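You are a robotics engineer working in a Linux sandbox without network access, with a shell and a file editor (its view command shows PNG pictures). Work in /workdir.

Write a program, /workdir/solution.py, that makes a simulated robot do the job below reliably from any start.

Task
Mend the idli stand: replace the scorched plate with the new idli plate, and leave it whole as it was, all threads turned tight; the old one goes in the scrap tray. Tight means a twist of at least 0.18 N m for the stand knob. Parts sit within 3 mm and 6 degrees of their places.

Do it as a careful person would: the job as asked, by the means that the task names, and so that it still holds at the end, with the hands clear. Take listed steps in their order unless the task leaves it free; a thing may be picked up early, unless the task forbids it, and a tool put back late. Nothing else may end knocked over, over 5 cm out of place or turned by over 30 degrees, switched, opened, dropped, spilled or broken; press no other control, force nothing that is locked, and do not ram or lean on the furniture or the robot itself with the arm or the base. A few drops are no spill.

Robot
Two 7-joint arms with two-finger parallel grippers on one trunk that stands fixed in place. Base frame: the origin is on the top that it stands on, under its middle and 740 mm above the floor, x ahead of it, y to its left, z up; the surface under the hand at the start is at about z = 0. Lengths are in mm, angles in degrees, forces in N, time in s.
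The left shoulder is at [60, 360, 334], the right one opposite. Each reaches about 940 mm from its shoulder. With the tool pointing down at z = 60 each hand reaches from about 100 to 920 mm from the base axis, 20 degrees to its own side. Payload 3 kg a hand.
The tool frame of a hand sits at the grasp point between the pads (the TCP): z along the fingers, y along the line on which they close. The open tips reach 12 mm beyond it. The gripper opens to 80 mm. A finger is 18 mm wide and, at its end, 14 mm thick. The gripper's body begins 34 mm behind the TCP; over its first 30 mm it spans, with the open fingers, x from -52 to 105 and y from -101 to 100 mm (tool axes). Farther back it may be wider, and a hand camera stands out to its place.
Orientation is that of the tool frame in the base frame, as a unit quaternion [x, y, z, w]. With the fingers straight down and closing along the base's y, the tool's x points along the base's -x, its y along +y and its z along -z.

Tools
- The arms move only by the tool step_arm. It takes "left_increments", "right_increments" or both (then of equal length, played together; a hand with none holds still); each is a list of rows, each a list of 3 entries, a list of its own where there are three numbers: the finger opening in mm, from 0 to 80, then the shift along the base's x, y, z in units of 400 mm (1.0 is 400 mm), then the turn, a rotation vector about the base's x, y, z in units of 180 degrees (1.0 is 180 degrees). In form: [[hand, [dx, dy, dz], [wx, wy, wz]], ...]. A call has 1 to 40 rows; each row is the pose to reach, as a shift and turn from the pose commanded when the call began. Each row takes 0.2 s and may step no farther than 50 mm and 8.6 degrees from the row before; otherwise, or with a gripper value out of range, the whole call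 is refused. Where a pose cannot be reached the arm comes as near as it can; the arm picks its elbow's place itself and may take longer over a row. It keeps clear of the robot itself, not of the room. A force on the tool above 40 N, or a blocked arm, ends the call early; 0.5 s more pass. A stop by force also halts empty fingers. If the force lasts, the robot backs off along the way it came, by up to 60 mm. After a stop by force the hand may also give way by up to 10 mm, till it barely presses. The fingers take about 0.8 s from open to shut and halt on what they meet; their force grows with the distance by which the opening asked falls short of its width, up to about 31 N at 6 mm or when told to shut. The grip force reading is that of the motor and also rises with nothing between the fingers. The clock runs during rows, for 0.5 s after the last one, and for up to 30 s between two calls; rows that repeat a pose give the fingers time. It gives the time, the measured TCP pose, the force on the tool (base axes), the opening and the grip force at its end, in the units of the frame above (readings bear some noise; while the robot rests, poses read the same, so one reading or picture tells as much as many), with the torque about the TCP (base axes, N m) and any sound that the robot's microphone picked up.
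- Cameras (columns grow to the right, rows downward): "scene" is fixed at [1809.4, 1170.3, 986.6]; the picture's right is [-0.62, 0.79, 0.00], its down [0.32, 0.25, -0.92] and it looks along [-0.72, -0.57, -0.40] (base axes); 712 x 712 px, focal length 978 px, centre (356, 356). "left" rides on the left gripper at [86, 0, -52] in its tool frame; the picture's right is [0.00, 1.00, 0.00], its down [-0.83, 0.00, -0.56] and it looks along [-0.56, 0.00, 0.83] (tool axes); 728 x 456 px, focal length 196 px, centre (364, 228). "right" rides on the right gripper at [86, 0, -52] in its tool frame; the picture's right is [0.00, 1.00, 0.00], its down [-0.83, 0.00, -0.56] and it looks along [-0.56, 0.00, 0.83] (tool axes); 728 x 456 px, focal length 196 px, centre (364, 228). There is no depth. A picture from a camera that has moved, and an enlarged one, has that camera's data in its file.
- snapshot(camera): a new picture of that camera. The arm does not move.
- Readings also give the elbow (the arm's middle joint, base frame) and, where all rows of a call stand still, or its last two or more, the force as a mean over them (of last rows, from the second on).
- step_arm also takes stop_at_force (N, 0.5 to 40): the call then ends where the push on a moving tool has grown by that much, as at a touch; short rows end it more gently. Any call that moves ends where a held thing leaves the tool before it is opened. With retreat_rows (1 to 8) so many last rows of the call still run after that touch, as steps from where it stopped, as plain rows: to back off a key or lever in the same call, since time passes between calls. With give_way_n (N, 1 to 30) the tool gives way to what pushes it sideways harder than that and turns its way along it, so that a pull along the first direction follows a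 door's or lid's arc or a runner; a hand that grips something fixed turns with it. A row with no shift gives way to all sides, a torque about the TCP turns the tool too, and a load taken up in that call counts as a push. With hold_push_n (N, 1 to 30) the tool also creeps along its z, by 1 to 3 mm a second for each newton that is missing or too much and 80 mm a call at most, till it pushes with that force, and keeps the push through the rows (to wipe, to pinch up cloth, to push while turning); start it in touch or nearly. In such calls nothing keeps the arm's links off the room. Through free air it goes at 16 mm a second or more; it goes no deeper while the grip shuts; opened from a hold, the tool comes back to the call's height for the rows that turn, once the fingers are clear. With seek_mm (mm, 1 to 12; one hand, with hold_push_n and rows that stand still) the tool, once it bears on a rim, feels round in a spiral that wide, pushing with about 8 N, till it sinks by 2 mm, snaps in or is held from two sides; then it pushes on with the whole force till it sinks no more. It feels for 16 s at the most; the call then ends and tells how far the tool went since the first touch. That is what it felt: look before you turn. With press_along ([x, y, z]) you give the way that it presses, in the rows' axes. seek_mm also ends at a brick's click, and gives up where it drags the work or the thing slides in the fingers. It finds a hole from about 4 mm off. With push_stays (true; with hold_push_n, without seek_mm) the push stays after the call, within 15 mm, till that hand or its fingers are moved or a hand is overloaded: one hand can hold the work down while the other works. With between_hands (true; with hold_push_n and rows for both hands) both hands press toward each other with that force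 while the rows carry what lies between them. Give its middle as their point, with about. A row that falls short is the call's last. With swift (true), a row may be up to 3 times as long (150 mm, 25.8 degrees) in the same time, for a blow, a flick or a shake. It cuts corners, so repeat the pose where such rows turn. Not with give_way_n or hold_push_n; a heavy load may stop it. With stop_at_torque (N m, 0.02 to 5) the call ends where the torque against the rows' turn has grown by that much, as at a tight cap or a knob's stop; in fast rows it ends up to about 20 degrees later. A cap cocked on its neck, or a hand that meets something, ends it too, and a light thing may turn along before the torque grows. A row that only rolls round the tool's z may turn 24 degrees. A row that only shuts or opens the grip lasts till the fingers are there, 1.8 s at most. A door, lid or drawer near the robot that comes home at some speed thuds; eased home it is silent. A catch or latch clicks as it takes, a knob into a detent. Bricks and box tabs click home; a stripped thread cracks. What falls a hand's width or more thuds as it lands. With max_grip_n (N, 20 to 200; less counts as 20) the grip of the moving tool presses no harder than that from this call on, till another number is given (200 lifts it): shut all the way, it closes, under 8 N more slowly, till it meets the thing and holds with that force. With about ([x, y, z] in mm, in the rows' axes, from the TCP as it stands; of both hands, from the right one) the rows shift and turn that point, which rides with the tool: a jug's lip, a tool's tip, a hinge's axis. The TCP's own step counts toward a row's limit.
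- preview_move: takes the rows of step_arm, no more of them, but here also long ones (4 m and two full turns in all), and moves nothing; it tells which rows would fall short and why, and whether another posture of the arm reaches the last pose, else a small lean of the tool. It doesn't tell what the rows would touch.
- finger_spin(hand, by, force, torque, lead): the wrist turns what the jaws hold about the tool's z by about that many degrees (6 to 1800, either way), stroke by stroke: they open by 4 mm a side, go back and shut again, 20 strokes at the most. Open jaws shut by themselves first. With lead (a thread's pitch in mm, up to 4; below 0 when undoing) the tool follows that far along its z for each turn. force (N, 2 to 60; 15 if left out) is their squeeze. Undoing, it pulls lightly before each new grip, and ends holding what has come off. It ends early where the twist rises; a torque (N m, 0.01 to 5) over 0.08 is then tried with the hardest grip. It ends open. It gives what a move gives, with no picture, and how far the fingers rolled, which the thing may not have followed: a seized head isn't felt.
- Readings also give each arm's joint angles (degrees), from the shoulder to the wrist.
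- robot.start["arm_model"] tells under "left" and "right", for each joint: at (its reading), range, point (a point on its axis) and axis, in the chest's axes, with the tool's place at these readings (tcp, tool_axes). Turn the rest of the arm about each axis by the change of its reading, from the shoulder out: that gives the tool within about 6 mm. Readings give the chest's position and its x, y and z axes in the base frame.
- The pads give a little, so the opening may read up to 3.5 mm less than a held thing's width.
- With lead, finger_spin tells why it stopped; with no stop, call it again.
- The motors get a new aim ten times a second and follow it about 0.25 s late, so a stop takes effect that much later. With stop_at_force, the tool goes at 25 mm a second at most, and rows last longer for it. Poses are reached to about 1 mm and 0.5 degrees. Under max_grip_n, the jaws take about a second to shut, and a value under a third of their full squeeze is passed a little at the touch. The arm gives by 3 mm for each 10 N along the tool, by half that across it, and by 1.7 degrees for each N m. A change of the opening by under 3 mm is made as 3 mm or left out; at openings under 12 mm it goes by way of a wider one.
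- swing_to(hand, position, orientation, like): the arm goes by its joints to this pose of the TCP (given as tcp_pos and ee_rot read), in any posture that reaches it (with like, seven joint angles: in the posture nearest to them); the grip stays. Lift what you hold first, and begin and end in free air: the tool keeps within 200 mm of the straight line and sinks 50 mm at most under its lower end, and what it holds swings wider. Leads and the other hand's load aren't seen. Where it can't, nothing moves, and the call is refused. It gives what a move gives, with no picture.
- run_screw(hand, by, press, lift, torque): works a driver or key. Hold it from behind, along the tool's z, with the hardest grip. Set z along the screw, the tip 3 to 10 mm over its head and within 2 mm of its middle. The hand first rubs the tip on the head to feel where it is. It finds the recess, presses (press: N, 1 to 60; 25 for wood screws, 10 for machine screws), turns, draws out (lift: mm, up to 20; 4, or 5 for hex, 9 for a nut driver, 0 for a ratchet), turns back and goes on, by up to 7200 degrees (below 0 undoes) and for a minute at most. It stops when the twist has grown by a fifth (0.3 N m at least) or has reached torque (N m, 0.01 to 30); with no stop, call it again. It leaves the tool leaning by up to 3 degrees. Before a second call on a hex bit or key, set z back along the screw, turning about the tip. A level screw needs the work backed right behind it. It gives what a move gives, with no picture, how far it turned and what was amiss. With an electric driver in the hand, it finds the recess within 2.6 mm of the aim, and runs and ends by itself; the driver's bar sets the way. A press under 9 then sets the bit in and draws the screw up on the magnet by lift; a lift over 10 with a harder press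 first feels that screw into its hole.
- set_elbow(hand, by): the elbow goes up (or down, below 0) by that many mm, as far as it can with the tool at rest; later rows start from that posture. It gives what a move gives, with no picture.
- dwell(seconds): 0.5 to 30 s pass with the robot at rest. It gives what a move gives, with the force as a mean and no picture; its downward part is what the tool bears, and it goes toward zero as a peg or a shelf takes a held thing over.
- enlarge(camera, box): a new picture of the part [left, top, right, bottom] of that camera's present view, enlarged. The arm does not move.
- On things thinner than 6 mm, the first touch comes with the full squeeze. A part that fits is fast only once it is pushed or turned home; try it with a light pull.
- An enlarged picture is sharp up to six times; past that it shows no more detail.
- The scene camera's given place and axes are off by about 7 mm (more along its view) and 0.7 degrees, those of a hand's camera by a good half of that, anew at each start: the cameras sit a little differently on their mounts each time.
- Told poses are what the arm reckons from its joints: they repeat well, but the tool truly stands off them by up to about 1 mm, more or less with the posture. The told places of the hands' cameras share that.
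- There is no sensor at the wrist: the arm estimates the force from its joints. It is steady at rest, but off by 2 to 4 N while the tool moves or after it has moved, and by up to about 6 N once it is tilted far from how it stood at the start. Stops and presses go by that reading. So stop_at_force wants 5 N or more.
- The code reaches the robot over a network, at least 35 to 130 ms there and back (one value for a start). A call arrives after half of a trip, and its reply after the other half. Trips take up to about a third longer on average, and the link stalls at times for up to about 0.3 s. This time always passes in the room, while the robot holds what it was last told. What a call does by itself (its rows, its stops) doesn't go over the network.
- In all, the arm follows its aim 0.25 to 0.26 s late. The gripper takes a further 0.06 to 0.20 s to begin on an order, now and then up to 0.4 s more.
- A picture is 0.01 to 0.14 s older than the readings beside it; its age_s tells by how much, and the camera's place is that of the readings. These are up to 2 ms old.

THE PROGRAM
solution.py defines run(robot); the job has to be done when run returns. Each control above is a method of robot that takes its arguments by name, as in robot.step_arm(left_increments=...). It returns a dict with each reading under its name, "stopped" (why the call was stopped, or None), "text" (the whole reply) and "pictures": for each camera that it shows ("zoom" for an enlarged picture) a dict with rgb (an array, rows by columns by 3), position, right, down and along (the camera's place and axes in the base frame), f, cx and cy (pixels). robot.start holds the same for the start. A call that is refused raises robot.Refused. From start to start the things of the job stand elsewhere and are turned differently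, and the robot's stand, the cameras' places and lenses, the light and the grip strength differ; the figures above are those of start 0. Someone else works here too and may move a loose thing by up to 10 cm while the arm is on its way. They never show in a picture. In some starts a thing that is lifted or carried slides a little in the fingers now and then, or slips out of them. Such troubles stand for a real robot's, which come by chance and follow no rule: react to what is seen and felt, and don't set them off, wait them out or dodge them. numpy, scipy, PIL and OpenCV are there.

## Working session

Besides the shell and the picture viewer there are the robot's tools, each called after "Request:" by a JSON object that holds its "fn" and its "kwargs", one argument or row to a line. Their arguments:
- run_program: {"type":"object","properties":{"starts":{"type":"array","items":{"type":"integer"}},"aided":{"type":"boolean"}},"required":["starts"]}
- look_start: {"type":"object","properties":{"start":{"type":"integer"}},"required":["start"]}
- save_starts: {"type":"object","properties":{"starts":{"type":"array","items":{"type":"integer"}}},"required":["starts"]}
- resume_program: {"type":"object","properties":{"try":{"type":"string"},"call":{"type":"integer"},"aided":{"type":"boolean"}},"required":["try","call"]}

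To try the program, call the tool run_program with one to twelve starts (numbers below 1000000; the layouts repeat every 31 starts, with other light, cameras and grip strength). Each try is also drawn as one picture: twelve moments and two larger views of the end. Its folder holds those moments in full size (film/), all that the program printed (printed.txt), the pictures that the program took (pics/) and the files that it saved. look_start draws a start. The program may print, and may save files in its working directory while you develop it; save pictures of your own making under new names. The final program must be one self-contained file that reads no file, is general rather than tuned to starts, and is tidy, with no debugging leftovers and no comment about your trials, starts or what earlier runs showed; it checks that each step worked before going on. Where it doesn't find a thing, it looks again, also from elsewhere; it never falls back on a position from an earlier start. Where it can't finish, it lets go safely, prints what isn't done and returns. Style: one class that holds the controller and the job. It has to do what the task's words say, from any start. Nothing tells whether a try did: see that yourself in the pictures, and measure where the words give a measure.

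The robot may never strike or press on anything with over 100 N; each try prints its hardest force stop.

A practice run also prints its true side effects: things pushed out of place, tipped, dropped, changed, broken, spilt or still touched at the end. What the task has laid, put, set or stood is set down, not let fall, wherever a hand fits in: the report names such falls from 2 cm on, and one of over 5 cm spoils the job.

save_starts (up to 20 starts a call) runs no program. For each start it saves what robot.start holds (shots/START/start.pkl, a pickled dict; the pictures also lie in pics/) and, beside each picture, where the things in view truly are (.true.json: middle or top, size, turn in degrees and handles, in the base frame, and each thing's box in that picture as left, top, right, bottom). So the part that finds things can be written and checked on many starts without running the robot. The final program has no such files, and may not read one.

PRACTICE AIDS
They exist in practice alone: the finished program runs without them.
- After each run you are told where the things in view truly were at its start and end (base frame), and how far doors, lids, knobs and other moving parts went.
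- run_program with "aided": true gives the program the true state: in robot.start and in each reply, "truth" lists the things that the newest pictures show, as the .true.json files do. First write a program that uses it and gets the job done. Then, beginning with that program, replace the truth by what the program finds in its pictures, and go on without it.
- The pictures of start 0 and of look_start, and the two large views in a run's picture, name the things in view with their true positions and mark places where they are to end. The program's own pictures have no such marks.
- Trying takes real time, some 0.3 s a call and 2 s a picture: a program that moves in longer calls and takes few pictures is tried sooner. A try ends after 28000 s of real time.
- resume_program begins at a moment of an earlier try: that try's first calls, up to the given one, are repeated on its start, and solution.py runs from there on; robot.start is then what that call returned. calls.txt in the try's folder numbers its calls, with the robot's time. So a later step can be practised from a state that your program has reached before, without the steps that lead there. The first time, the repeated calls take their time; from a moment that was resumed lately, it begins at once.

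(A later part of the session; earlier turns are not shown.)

View /workdir/pics/m0.png

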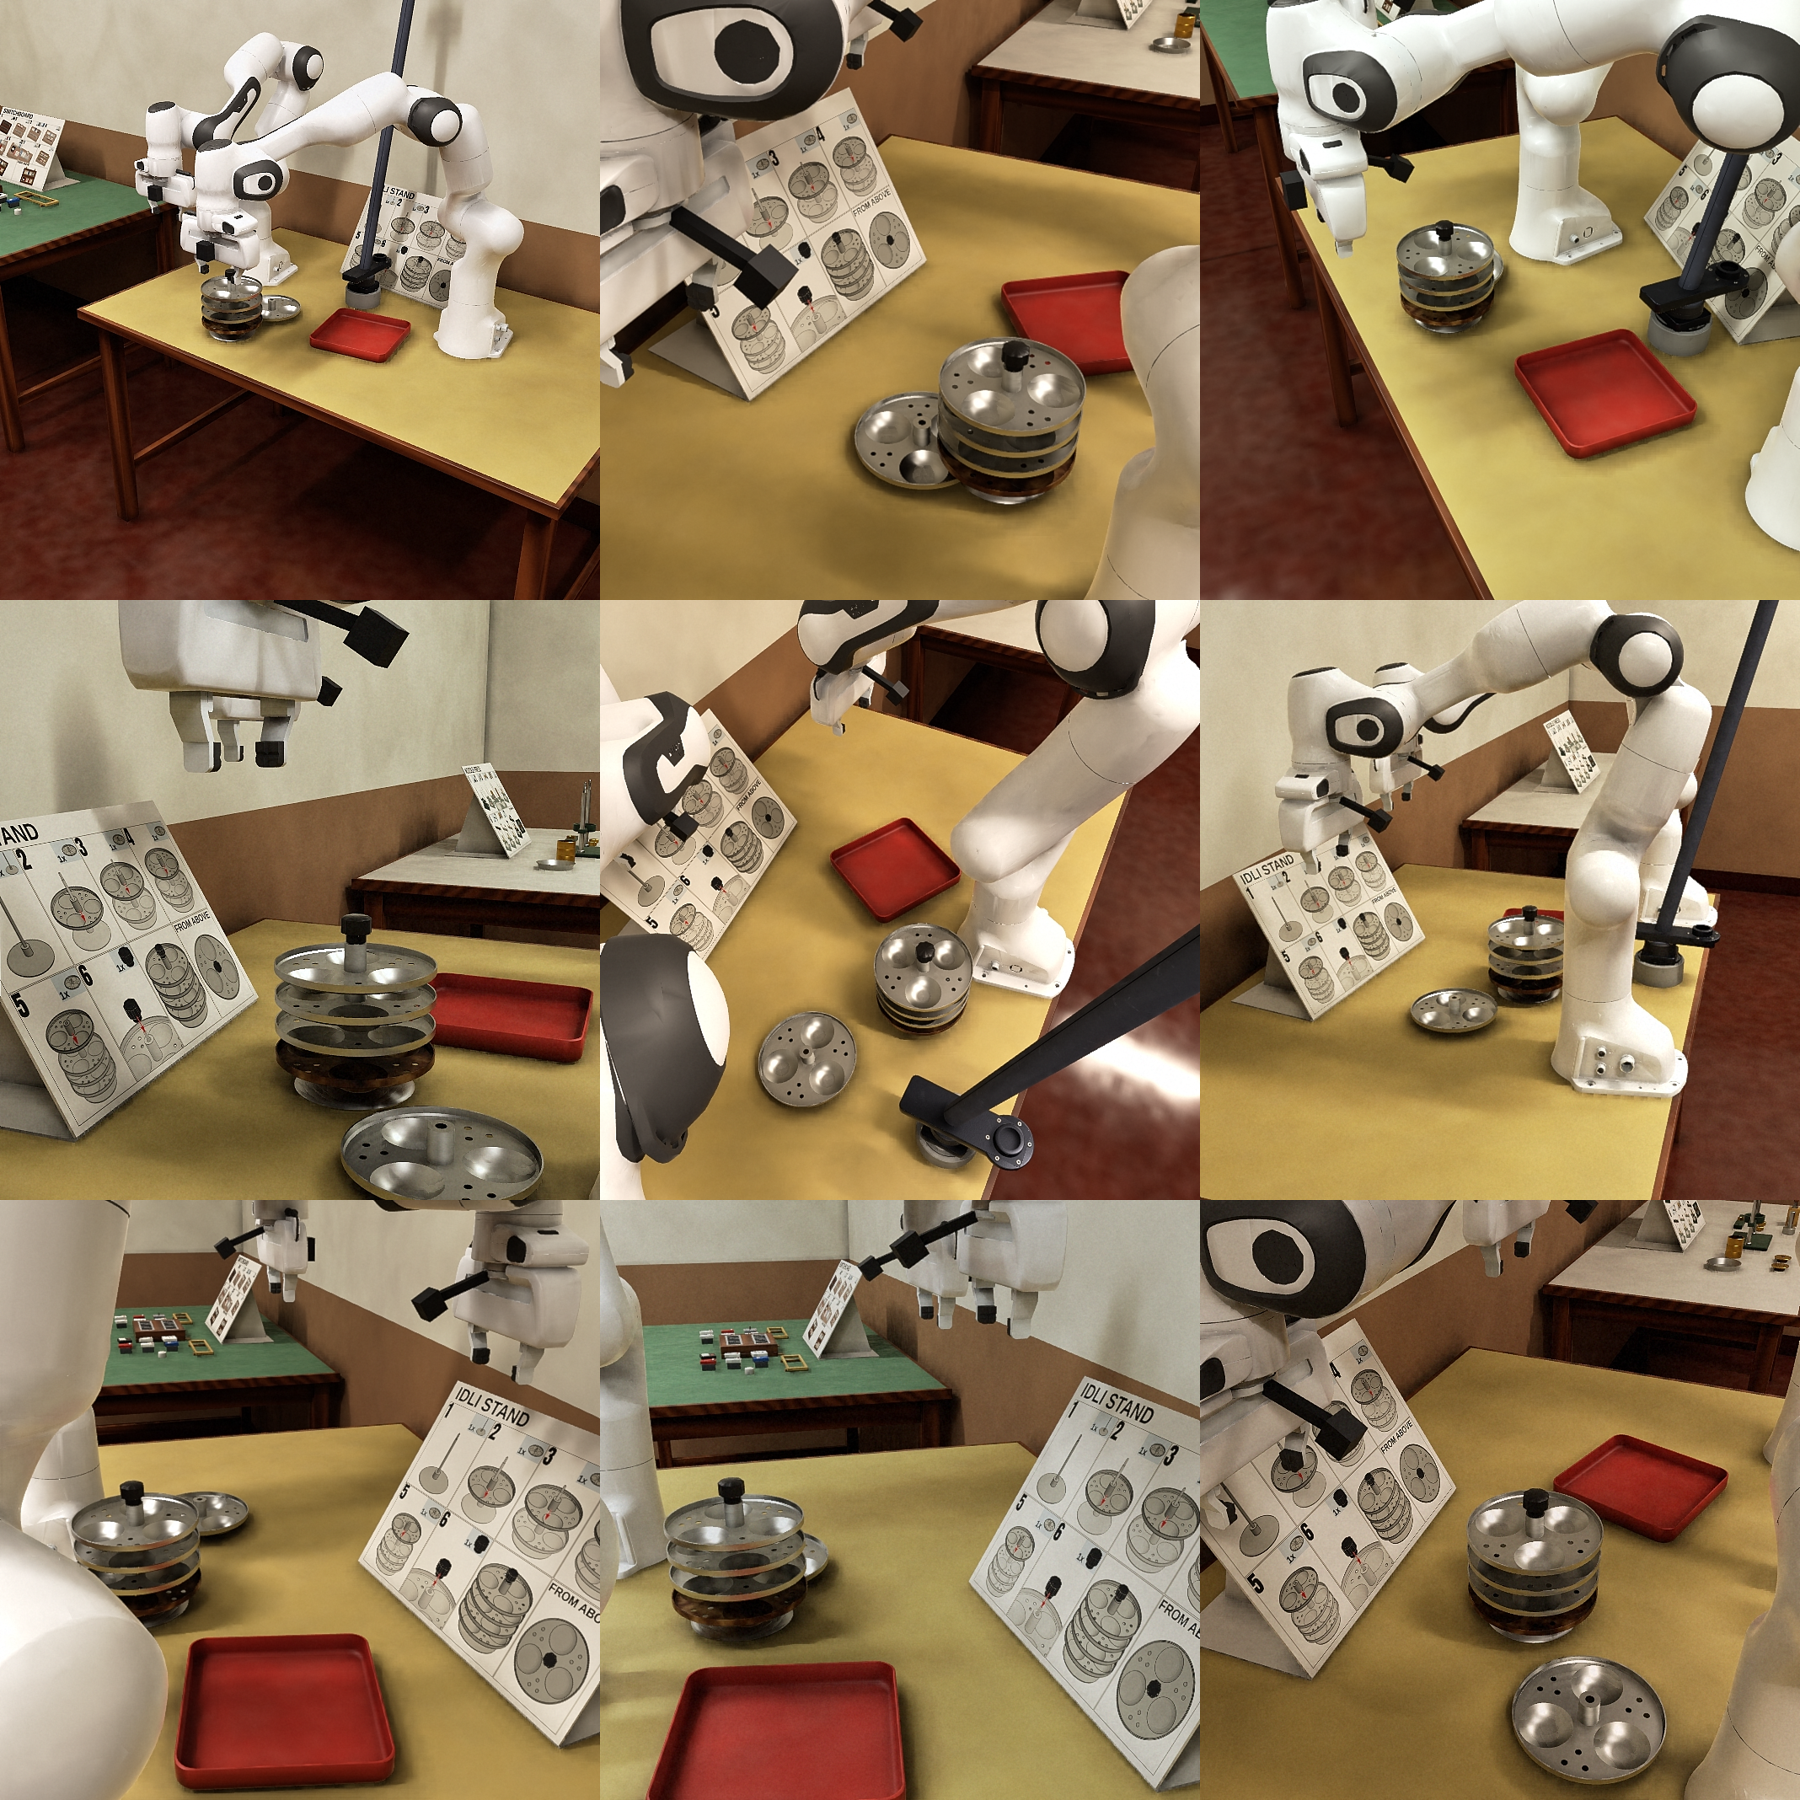

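View /workdir/pics/m1.png

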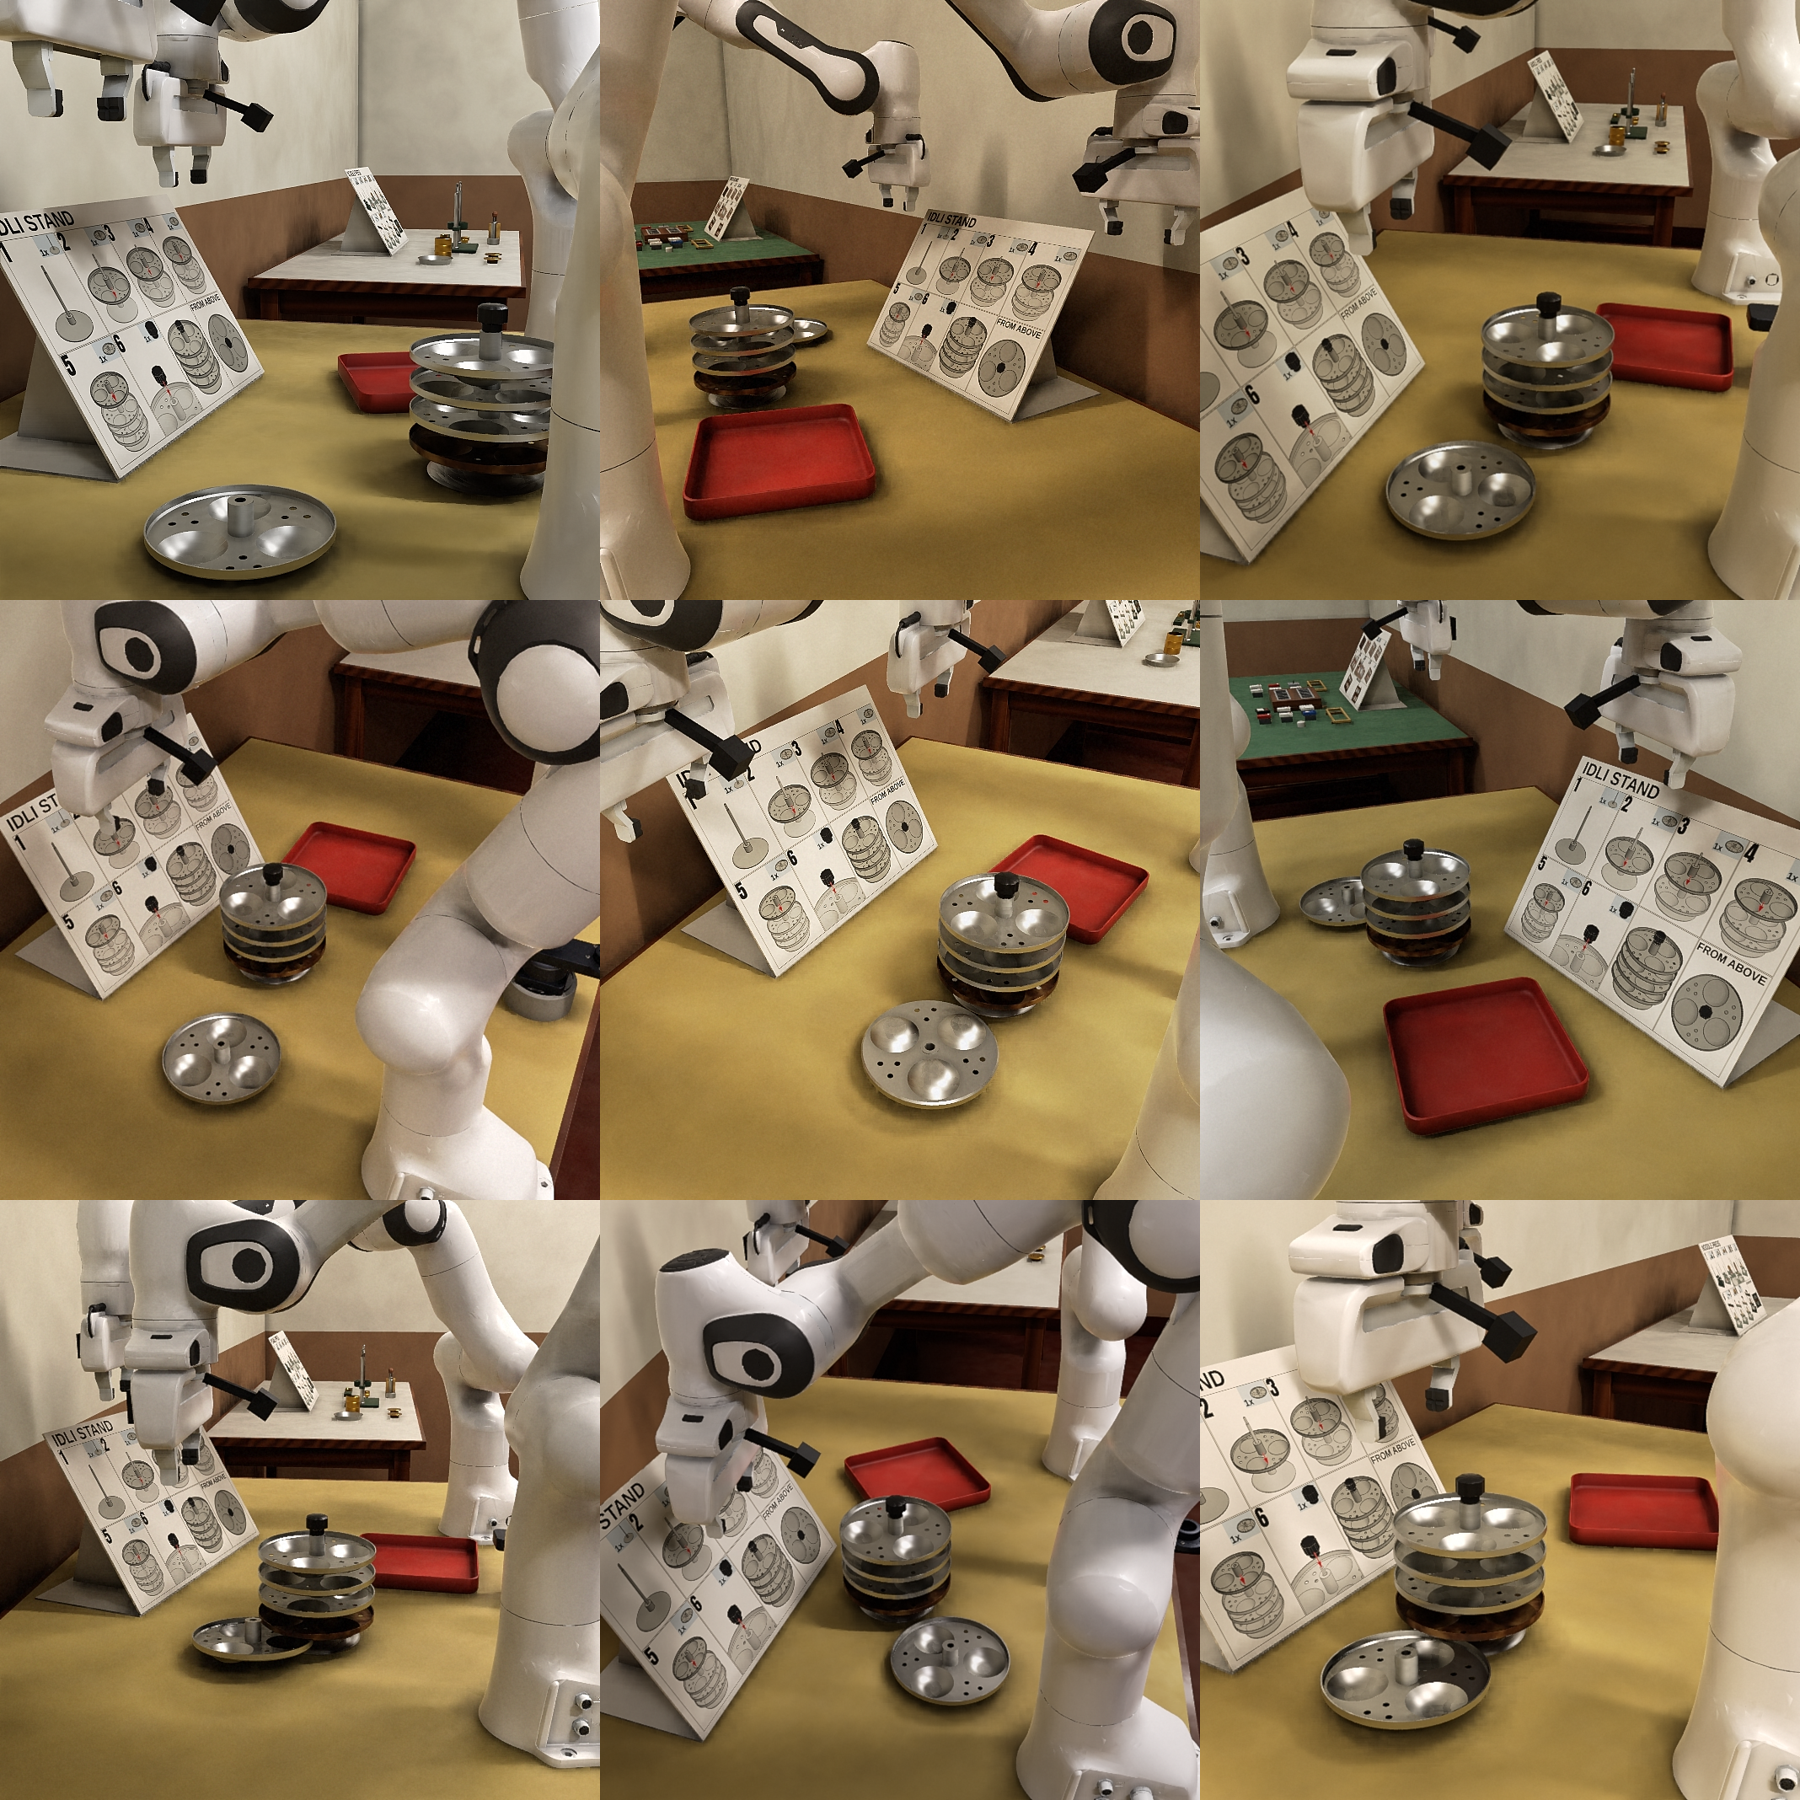

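View /workdir/pics/m2.png

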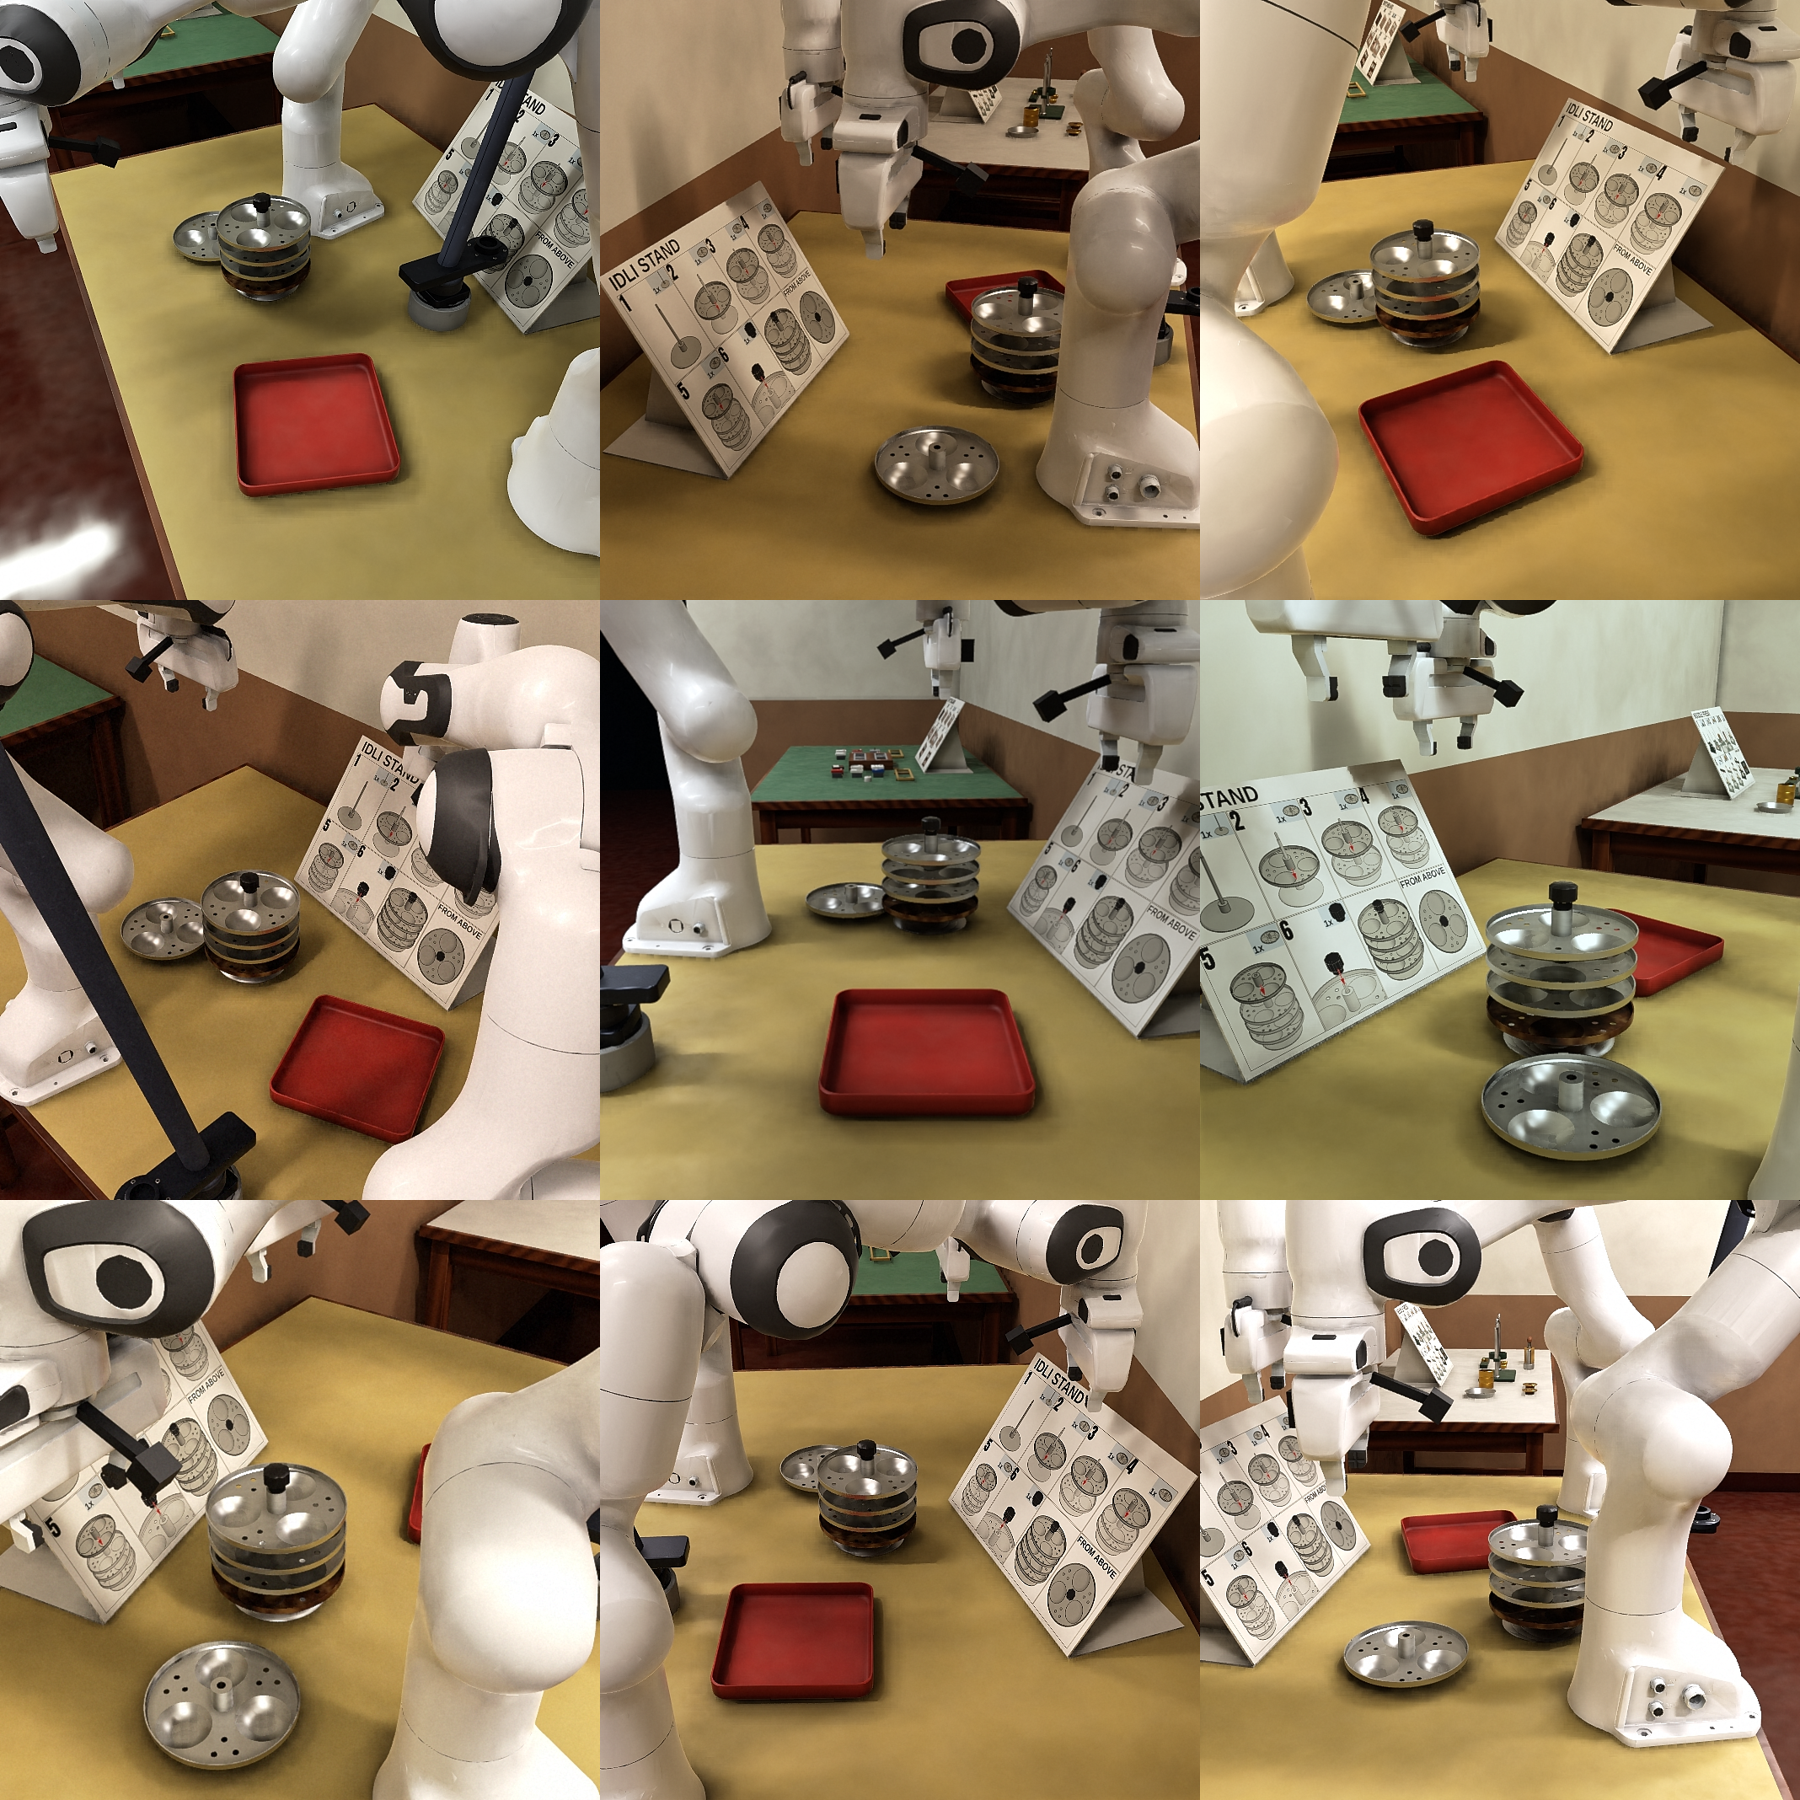

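```bash
cd /workdir; cat > tab2.py <<'E'
import pickle,json,numpy as np
for s in range(31):
    th={}
    for c in ['scene','left','right']:
        for t in json.load(open(f'shots/{s}/pics/000_{c}.true.json'))['things']:
            k=(t['name'],tuple(t.get('centre',t.get('top'))))
            th[k]=t
    kn=[t for t in th.values() if t['name']=='stand knob'][0]
    new=min([t for t in th.values() if t['name']=='idli plate'],key=lambda t:t['centre'][2])
    tr=[t for t in th.values() if t['name'].startswith('scrap')][0]
    lf=[t for t in th.values() if 'leaflet' in t['name']]
    d=np.hypot(*(np.array(kn['centre'][:2])-new['centre'][:2]))
    ft=[t for t in th.values() if 'foot' in t['name']]
    pl=sorted([t for t in th.values() if 'plate' in t['name'] and t is not new],key=lambda t:t['centre'][2])
    print(s,'stand',kn['centre'][:2],'new',new['centre'],new['tilt'],new['foot_top_z'],new.get('handles'),'d=%.0f'%d,'foot',ft[0]['yaw'] if ft else None,ft[0]['tilt'] if ft else None,[t['yaw'] for t in pl],kn['yaw'],kn['foot_top_z'], set(k for t in th.values() for k in t)-{'name','centre','size','yaw','tilt','foot_top_z','box','handles','top'})
E
python3 tab2.py
```

```text
0 stand [372.0, -166.0] new [221.0, -155.0, 21.0] 0 [0.0, 42.0] [[221.0, -155.0, 32.0]] d=151 foot 34.0 0 [34.0, 94.0, 34.0, 94.0] 34.0 [150.0, 176.0] set()
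1 stand [258.0, 187.0] new [358.0, 203.0, 21.0] 0 [0.0, 42.0] [[358.0, 203.0, 32.0]] d=101 foot -145.0 0 [-127.0, -75.0, -134.0, -73.0] -125.0 [150.0, 176.0] set()
2 stand [322.0, -223.0] new [260.0, -318.0, 24.0] 5 [-6.0, 55.0] [[260.0, -317.0, 35.0]] d=113 foot 70.0 0 [69.0, 130.0, 70.0, 130.0] 70.0 [150.0, 176.0] set()
3 stand [369.0, 232.0] new [245.0, 368.0, 21.0] 0 [0.0, 42.0] [[245.0, 368.0, 32.0]] d=184 foot -36.0 0 [-36.0, 24.0, -36.0, 24.0] -36.0 [150.0, 176.0] set()
4 stand [132.0, -186.0] new [252.0, -2.0, 21.0] 0 [0.0, 42.0] [[252.0, -2.0, 32.0]] d=220 foot None None [-95.0, -36.0, -95.0, -35.0] -95.0 [150.0, 176.0] set()
5 stand [236.0, 135.0] new [337.0, 285.0, 21.0] 0 [0.0, 42.0] [[337.0, 285.0, 32.0]] d=181 foot -109.0 0 [-109.0, -49.0, -109.0, -49.0] -109.0 [150.0, 176.0] set()
6 stand [157.0, 178.0] new [265.0, 414.0, 21.0] 0 [0.0, 42.0] [[265.0, 414.0, 32.0]] d=260 foot -132.0 0 [-132.0, -72.0, -131.0, -71.0] -132.0 [150.0, 176.0] set()
7 stand [214.0, 120.0] new [257.0, 241.0, 23.0] 4 [-5.0, 52.0] [[257.0, 240.0, 34.0]] d=128 foot -112.0 0 [-113.0, -52.0, -112.0, -52.0] -112.0 [150.0, 176.0] set()
8 stand [359.0, 176.0] new [242.0, 323.0, 21.0] 0 [0.0, 42.0] [[242.0, 323.0, 32.0]] d=188 foot 21.0 0 [33.0, 86.0, 27.0, 87.0] 14.0 [150.0, 176.0] set()
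9 stand [163.0, 147.0] new [358.0, 357.0, 21.0] 0 [0.0, 42.0] [[358.0, 357.0, 32.0]] d=287 foot -131.0 0 [-131.0, -71.0, -131.0, -71.0] -131.0 [150.0, 176.0] set()
10 stand [270.0, 24.0] new [414.0, 283.0, 21.0] 0 [0.0, 42.0] [[414.0, 283.0, 32.0]] d=296 foot -108.0 0 [-108.0, -48.0, -108.0, -48.0] -108.0 [150.0, 176.0] set()
11 stand [323.0, 164.0] new [389.0, 333.0, 21.0] 0 [0.0, 42.0] [[389.0, 333.0, 32.0]] d=181 foot -91.0 0 [-91.0, -31.0, -91.0, -31.0] -91.0 [150.0, 176.0] set()
12 stand [394.0, 87.0] new [359.0, 315.0, 21.0] 0 [0.0, 42.0] [[359.0, 315.0, 32.0]] d=231 foot -44.0 0 [-44.0, 16.0, -44.0, 16.0] -44.0 [150.0, 176.0] set()
13 stand [321.0, 104.0] new [345.0, 268.0, 21.0] 180 [0.0, 42.0] [[345.0, 268.0, 10.0]] d=166 foot -65.0 0 [-32.0, 18.0, -31.0, 29.0] -64.0 [150.0, 176.0] set()
14 stand [327.0, 170.0] new [243.0, 323.0, 21.0] 0 [0.0, 42.0] [[243.0, 323.0, 32.0]] d=175 foot -68.0 0 [-68.0, -8.0, -68.0, -8.0] -68.0 [150.0, 176.0] set()
15 stand [333.0, 160.0] new [412.0, 223.0, 27.0] 7 [-4.0, 58.0] [[412.0, 221.0, 38.0]] d=101 foot -129.0 0 [-133.0, -69.0, -129.0, -69.0] -129.0 [150.0, 176.0] set()
16 stand [329.0, 85.0] new [230.0, 220.0, 21.0] 0 [0.0, 42.0] [[230.0, 220.0, 32.0]] d=167 foot -77.0 0 [-77.0, -17.0, -77.0, -17.0] -77.0 [150.0, 176.0] set()
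17 stand [386.0, 272.0] new [382.0, 403.0, 24.0] 3 [-3.0, 51.0] [[382.0, 403.0, 35.0]] d=131 foot -87.0 1 [-87.0, -48.0, -93.0, -33.0] -84.0 [151.0, 178.0] set()
18 stand [226.0, -209.0] new [272.0, -361.0, 21.0] 0 [0.0, 42.0] [[272.0, -361.0, 32.0]] d=159 foot 76.0 0 [76.0, 136.0, 76.0, 136.0] 76.0 [150.0, 176.0] set()
19 stand [177.0, 146.0] new [256.0, 401.0, 21.0] 0 [0.0, 42.0] [[256.0, 401.0, 32.0]] d=267 foot -82.0 0 [-82.0, -22.0, -82.0, -22.0] -82.0 [150.0, 176.0] set()
20 stand [320.0, 144.0] new [226.0, 248.0, 21.0] 0 [0.0, 42.0] [[226.0, 248.0, 32.0]] d=140 foot -52.0 0 [-52.0, 8.0, -52.0, 8.0] -52.0 [150.0, 176.0] set()
21 stand [358.0, 295.0] new [294.0, 444.0, 21.0] 0 [0.0, 42.0] [[294.0, 444.0, 32.0]] d=162 foot -111.0 0 [-126.0, -58.0, -118.0, -58.0] -112.0 [150.0, 176.0] set()
22 stand [391.0, 388.0] new [260.0, 457.0, 21.0] 0 [0.0, 42.0] [[260.0, 457.0, 32.0]] d=148 foot -61.0 0 [-61.0, -1.0, -61.0, -1.0] -61.0 [150.0, 176.0] set()
23 stand [363.0, 197.0] new [292.0, 335.0, 21.0] 0 [0.0, 42.0] [[292.0, 335.0, 32.0]] d=155 foot -41.0 0 [-41.0, 19.0, -41.0, 19.0] -41.0 [150.0, 176.0] set()
24 stand [361.0, 207.0] new [301.0, 394.0, 21.0] 0 [0.0, 42.0] [[301.0, 394.0, 32.0]] d=196 foot -49.0 0 [-49.0, 11.0, -49.0, 11.0] -49.0 [150.0, 176.0] set()
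25 stand [337.0, 159.0] new [262.0, 356.0, 21.0] 0 [0.0, 42.0] [[262.0, 356.0, 32.0]] d=211 foot -70.0 0 [-70.0, -10.0, -70.0, -10.0] -70.0 [150.0, 176.0] set()
26 stand [158.0, 164.0] new [337.0, 288.0, 21.0] 0 [0.0, 42.0] [[337.0, 288.0, 32.0]] d=218 foot -143.0 0 [-143.0, -83.0, -143.0, -83.0] -143.0 [150.0, 176.0] set()
27 stand [225.0, 187.0] new [315.0, 406.0, 21.0] 0 [0.0, 42.0] [[315.0, 406.0, 32.0]] d=237 foot -98.0 0 [-98.0, -38.0, -98.0, -38.0] -98.0 [150.0, 176.0] set()
28 stand [312.0, 192.0] new [268.0, 308.0, 28.0] 12 [-9.0, 66.0] [[270.0, 307.0, 39.0]] d=124 foot -65.0 0 [-65.0, -5.0, -65.0, -5.0] -65.0 [150.0, 176.0] set()
29 stand [249.0, 240.0] new [226.0, 408.0, 21.0] 0 [0.0, 42.0] [[226.0, 408.0, 32.0]] d=170 foot -38.0 0 [-38.0, 22.0, -38.0, 22.0] -38.0 [150.0, 176.0] set()
30 stand [64.0, 171.0] new [220.0, 276.0, 21.0] 0 [0.0, 42.0] [[220.0, 276.0, 32.0]] d=188 foot -139.0 0 [-139.0, -79.0, -139.0, -79.0] -139.0 [150.0, 176.0] set()
```

Request:
{"fn": "save_starts", "kwargs": {
  "starts": [31,32,33,44,46,48,59,75,1000,5013]
}}

```text
shots/31: start.pkl, pics/000_scene.true.json, pics/000_right.true.json, pics/000_left.true.json
shots/32: start.pkl, pics/000_scene.true.json, pics/000_right.true.json, pics/000_left.true.json
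shots/33: start.pkl, pics/000_scene.true.json, pics/000_right.true.json, pics/000_left.true.json
shots/44: start.pkl, pics/000_scene.true.json, pics/000_right.true.json, pics/000_left.true.json
shots/46: start.pkl, pics/000_scene.true.json, pics/000_right.true.json, pics/000_left.true.json
shots/48: start.pkl, pics/000_scene.true.json, pics/000_right.true.json, pics/000_left.true.json
shots/59: start.pkl, pics/000_scene.true.json, pics/000_right.true.json, pics/000_left.true.json
shots/75: start.pkl, pics/000_scene.true.json, pics/000_right.true.json, pics/000_left.true.json
shots/1000: start.pkl, pics/000_scene.true.json, pics/000_right.true.json, pics/000_left.true.json
shots/5013: start.pkl, pics/000_scene.true.json, pics/000_right.true.json, pics/000_left.true.json
```

```bash
cd /workdir; cat > solution.py <<'E'
import numpy as np, pickle
from PIL import Image
def run(robot):
    def z(name,box):
        r=robot.enlarge(camera='scene',box=box)
        p=r['pictures']['zoom']
        print(name,r['text'],{k:v for k,v in p.items() if k!='rgb'},p['rgb'].shape)
    z('hand',[130,0,490,250])
    z('leaf',[0,230,320,650])
    z('stand',[300,360,560,620])
    z('plate',[390,500,660,712])
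    r=robot.snapshot(camera='left'); print(r['text'], r.keys())
    r=robot.step_arm(left_increments=[[80,[0,0,0.02],[0,0,0]]]); print(r['text'], r.keys(), r['pictures'].keys())
    r=robot.preview_move(left_increments=[[80,[0,0,0.02],[0,0,0]]]); print(r)
    print([m for m in dir(robot)])
E
```

```text
(no output)
```

Request:
{"fn": "run_program", "kwargs": {
  "starts": [3]
}}

```text
start 3: the program ran to its end; ended at 2 s after 7 calls; force stops 0; side effects: none; picture: runs/005_start3/film.png
truly, at the start (base frame, mm): idli stand foot middle [369.0, 232.0, 82.0], turned -36.0 degrees; idli plate middle [245.0, 368.0, 21.0], turned -78.0 degrees; idli plate middle [369.0, 232.0, 69.0], turned 24.0 degrees; idli plate middle [368.0, 232.0, 99.0], turned -36.0 degrees; idli plate middle [369.0, 232.0, 129.0], turned 24.0 degrees; stand knob middle [369.0, 232.0, 163.0], turned -36.0 degrees; scorched plate middle [369.0, 232.0, 39.0], turned -36.0 degrees; scrap top [270.0, -13.0, 4.0], turned -89.0 degrees; idli stand leaflet middle [660.0, 242.0, 133.0], turned -85.0 degrees; scrap tray middle [270.0, -13.0, 14.0], turned -89.0 degrees
truly, at the end (base frame, mm): idli stand foot middle [369.0, 232.0, 82.0], turned -36.0 degrees; idli plate middle [245.0, 368.0, 21.0], turned -78.0 degrees; idli plate middle [369.0, 232.0, 69.0], turned 24.0 degrees; idli plate middle [368.0, 232.0, 99.0], turned -36.0 degrees; idli plate middle [369.0, 232.0, 129.0], turned 24.0 degrees; stand knob middle [369.0, 232.0, 163.0], turned -36.0 degrees; scorched plate middle [369.0, 232.0, 39.0], turned -36.0 degrees; scrap top [270.0, -13.0, 4.0], turned -89.0 degrees; idli stand leaflet middle [660.0, 242.0, 133.0], turned -85.0 degrees; scrap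 tray middle [270.0, -13.0, 14.0], turned -89.0 degrees
0.8958, -0.2075]), 'f': 1658.1, 'cx': 603.5, 'cy': 213.6, 'age_s': 0.058} (712, 712, 3)
stand 2.74 times; it has an f, cx and cy of its own {'position': array([ 90.8, 976.8, 346.5]), 'right': array([-0.9157, -0.4018,  0.    ]), 'down': array([-0.0834,  0.19  , -0.9782]), 'along': array([ 0.3931, -0.8958, -0.2075]), 'f': 2678.5, 'cx': 153.4, 'cy': -11.0, 'age_s': 0.064} (712, 712, 3)
plate 2.64 times; it has an f, cx and cy of its own {'position': array([ 90.8, 976.8, 346.5]), 'right': array([-0.9157, -0.4018,  0.    ]), 'down': array([-0.0834,  0.19  , -0.9782]), 'along': array([ 0.3931, -0.8958, -0.2075]), 'f': 2579.3, 'cx': -89.7, 'cy': -226.8, 'age_s': 0.07} (712, 712, 3)
taken dict_keys(['stopped', 'text', 'taken', 'pictures'])
time_s: 1.5
left_tcp_pos: [356.3, 491.3, 346.6]
left_ee_rot: [-0.001, 1.0, -0.001, 0.001]
left_wrist_force: [0.7, 1.8, -2.8]
left_moment: [-0.16, 0.06, -0.12]
left_gripper_width: 80.1
left_gripper_force: 0.2
left_joint angles: [-25.9, -42.1, 1.7, 154.5, 1.4, 67.6, -25.1]
left_elbow: [-73.8, 292.1, 624.0]
right_tcp_pos: [552.9, 88.4, 332.8]
right_ee_rot: [0.0, 1.0, 0.0, 0.0]
right_wrist_force: [0.1, 0.0, -0.1]
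right_moment: [0.0, 0.01, 0.01]
right_gripper_width: 80.1
right_gripper_force: 0.2
right_joint angles: [38.5, 21.0, 4.5, 90.0, -1.8, 69.1, 43.4]
right_elbow: [204.9, -237.0, 599.7]
left joints allow a turn about the tool's z of: [240.0, -200.0]
chest position: [-0.1, -0.1, 334.1]
chest axes: [[1.0, 0.0, 0.0], [0.0, 1.0, 0.0], [0.0, 0.0, 1.0]] dict_keys(['stopped', 'text', 'time_s', 'left_tcp_pos', 'left_ee_rot', 'left_wrist_force', 'left_moment', 'left_gripper_width', 'left_gripper_force', 'left_joint angles', 'left_elbow', 'right_tcp_pos', 'right_ee_rot', 'right_wrist_force', 'right_moment', 'right_gripper_width', 'right_gripper_force', 'right_joint angles', 'right_elbow', "left joints allow a turn about the tool's z of", 'chest position', 'chest axes', 'pictures']) dict_keys([])
{'stopped': None, 'text': 'every row is in reach', 'every row is in reach': '', 'pictures': {}}
['Refused', '__class__', '__delattr__', '__dict__', '__dir__', '__doc__', '__eq__', '__firstlineno__', '__format__', '__ge__', '__getattr__', '__getattribute__', '__getstate__', '__gt__', '__hash__', '__init__', '__init_subclass__', '__le__', '__lt__', '__module__', '__ne__', '__new__', '__reduce__', '__reduce_ex__', '__repr__', '__setattr__', '__sizeof__', '__static_attributes__', '__str__', '__subclasshook__', '__weakref__', '_answer', '_n', 'start']
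```

```bash
cd /workdir; ls -R runs/005_start3; cat runs/005_start3/calls.txt; sed -i 's/for s in range(31)/for s in [0,31,1,32,2,33,13,44,75,15,46,17,48,28,59,1000%31,1000,5013%31,5013]/' tab2.py; python3 tab2.py | cut -c1-170; python3 -c "
from PIL import Image; import glob
fs=sorted(glob.glob('runs/005_start3/pics/*zoom*.png'))
print(fs)
M=Image.new('RGB',(1424,1424))
for i,f in enumerate(fs): M.paste(Image.open(f),(i%2*712,i//2*712))
M.save('pics/a.png')"
```

```text
runs/005_start3:
calls.txt
film
film.png
pics
printed.txt
solution.py

runs/005_start3/film:
00_0s.png
01_0s.png
02_0s.png
03_0s.png
04_0s.png
05_0s.png
06_2s.png
07_2s.png
08_2s.png
09_2s.png
10_2s.png
11_2s.png

runs/005_start3/pics:
000_left.json
000_left.png
000_right.json
000_right.png
000_scene.json
000_scene.png
001_zoom.json
001_zoom.png
002_zoom.json
002_zoom.png
003_zoom.json
003_zoom.png
004_zoom.json
004_zoom.png
005_left.json
005_left.png
1 0.1 s enlarge
2 0.2 s enlarge
3 0.4 s enlarge
4 0.5 s enlarge
5 0.7 s snapshot
6 1.5 s step_arm
7 1.7 s preview_move
0 stand [372.0, -166.0] new [221.0, -155.0, 21.0] 0 [0.0, 42.0] [[221.0, -155.0, 32.0]] d=151 foot 34.0 0 [34.0, 94.0, 34.0, 94.0] 34.0 [150.0, 176.0] set()
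31 stand [372.0, -166.0] new [221.0, -155.0, 21.0] 0 [0.0, 42.0] [[221.0, -155.0, 32.0]] d=151 foot 34.0 0 [34.0, 94.0, 34.0, 94.0] 34.0 [150.0, 176.0] set()
1 stand [258.0, 187.0] new [358.0, 203.0, 21.0] 0 [0.0, 42.0] [[358.0, 203.0, 32.0]] d=101 foot -145.0 0 [-127.0, -75.0, -134.0, -73.0] -125.0 [150.0, 176.0] set()
32 stand [258.0, 187.0] new [358.0, 203.0, 21.0] 0 [0.0, 42.0] [[358.0, 203.0, 32.0]] d=101 foot -145.0 0 [-127.0, -75.0, -134.0, -73.0] -125.0 [150.0, 176.0] set()
2 stand [322.0, -223.0] new [260.0, -318.0, 24.0] 5 [-6.0, 55.0] [[260.0, -317.0, 35.0]] d=113 foot 70.0 0 [69.0, 130.0, 70.0, 130.0] 70.0 [150.0, 176.0] set()
33 stand [322.0, -223.0] new [260.0, -318.0, 24.0] 5 [-6.0, 55.0] [[260.0, -317.0, 35.0]] d=113 foot 70.0 0 [69.0, 130.0, 70.0, 130.0] 70.0 [150.0, 176.0] set()
13 stand [321.0, 104.0] new [345.0, 268.0, 21.0] 180 [0.0, 42.0] [[345.0, 268.0, 10.0]] d=166 foot -65.0 0 [-32.0, 18.0, -31.0, 29.0] -64.0 [150.0, 176.0] set()
44 stand [321.0, 104.0] new [345.0, 268.0, 21.0] 180 [0.0, 42.0] [[345.0, 268.0, 10.0]] d=166 foot -65.0 0 [-32.0, 18.0, -31.0, 29.0] -64.0 [150.0, 176.0] set()
75 stand [321.0, 104.0] new [345.0, 268.0, 21.0] 180 [0.0, 42.0] [[345.0, 268.0, 10.0]] d=166 foot -65.0 0 [-32.0, 18.0, -31.0, 29.0] -64.0 [150.0, 176.0] set()
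15 stand [333.0, 160.0] new [412.0, 223.0, 27.0] 7 [-4.0, 58.0] [[412.0, 221.0, 38.0]] d=101 foot -129.0 0 [-133.0, -69.0, -129.0, -69.0] -129.0 [150.0, 176.0] set()
46 stand [333.0, 160.0] new [412.0, 223.0, 27.0] 7 [-4.0, 58.0] [[412.0, 221.0, 38.0]] d=101 foot -129.0 0 [-133.0, -69.0, -129.0, -69.0] -129.0 [150.0, 176.0] set()
17 stand [386.0, 272.0] new [382.0, 403.0, 24.0] 3 [-3.0, 51.0] [[382.0, 403.0, 35.0]] d=131 foot -87.0 1 [-87.0, -48.0, -93.0, -33.0] -84.0 [151.0, 178.0] set()
48 stand [386.0, 272.0] new [382.0, 403.0, 24.0] 3 [-3.0, 51.0] [[382.0, 403.0, 35.0]] d=131 foot -87.0 1 [-87.0, -48.0, -93.0, -33.0] -84.0 [151.0, 178.0] set()
28 stand [312.0, 192.0] new [268.0, 308.0, 28.0] 12 [-9.0, 66.0] [[270.0, 307.0, 39.0]] d=124 foot -65.0 0 [-65.0, -5.0, -65.0, -5.0] -65.0 [150.0, 176.0] set()
59 stand [312.0, 192.0] new [268.0, 308.0, 28.0] 12 [-9.0, 66.0] [[270.0, 307.0, 39.0]] d=124 foot -65.0 0 [-65.0, -5.0, -65.0, -5.0] -65.0 [150.0, 176.0] set()
8 stand [359.0, 176.0] new [242.0, 323.0, 21.0] 0 [0.0, 42.0] [[242.0, 323.0, 32.0]] d=188 foot 21.0 0 [33.0, 86.0, 27.0, 87.0] 14.0 [150.0, 176.0] set()
1000 stand [359.0, 177.0] new [242.0, 323.0, 21.0] 0 [0.0, 42.0] [[242.0, 323.0, 32.0]] d=187 foot 21.0 0 [33.0, 86.0, 27.0, 87.0] 14.0 [150.0, 176.0] set()
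22 stand [391.0, 388.0] new [260.0, 457.0, 21.0] 0 [0.0, 42.0] [[260.0, 457.0, 32.0]] d=148 foot -61.0 0 [-61.0, -1.0, -61.0, -1.0] -61.0 [150.0, 176.0] set()
5013 stand [391.0, 388.0] new [260.0, 457.0, 21.0] 0 [0.0, 42.0] [[260.0, 457.0, 32.0]] d=148 foot -61.0 0 [-61.0, -1.0, -61.0, -1.0] -61.0 [150.0, 176.0] set()
['runs/005_start3/pics/001_zoom.png', 'runs/005_start3/pics/002_zoom.png', 'runs/005_start3/pics/003_zoom.png', 'runs/005_start3/pics/004_zoom.png']
```

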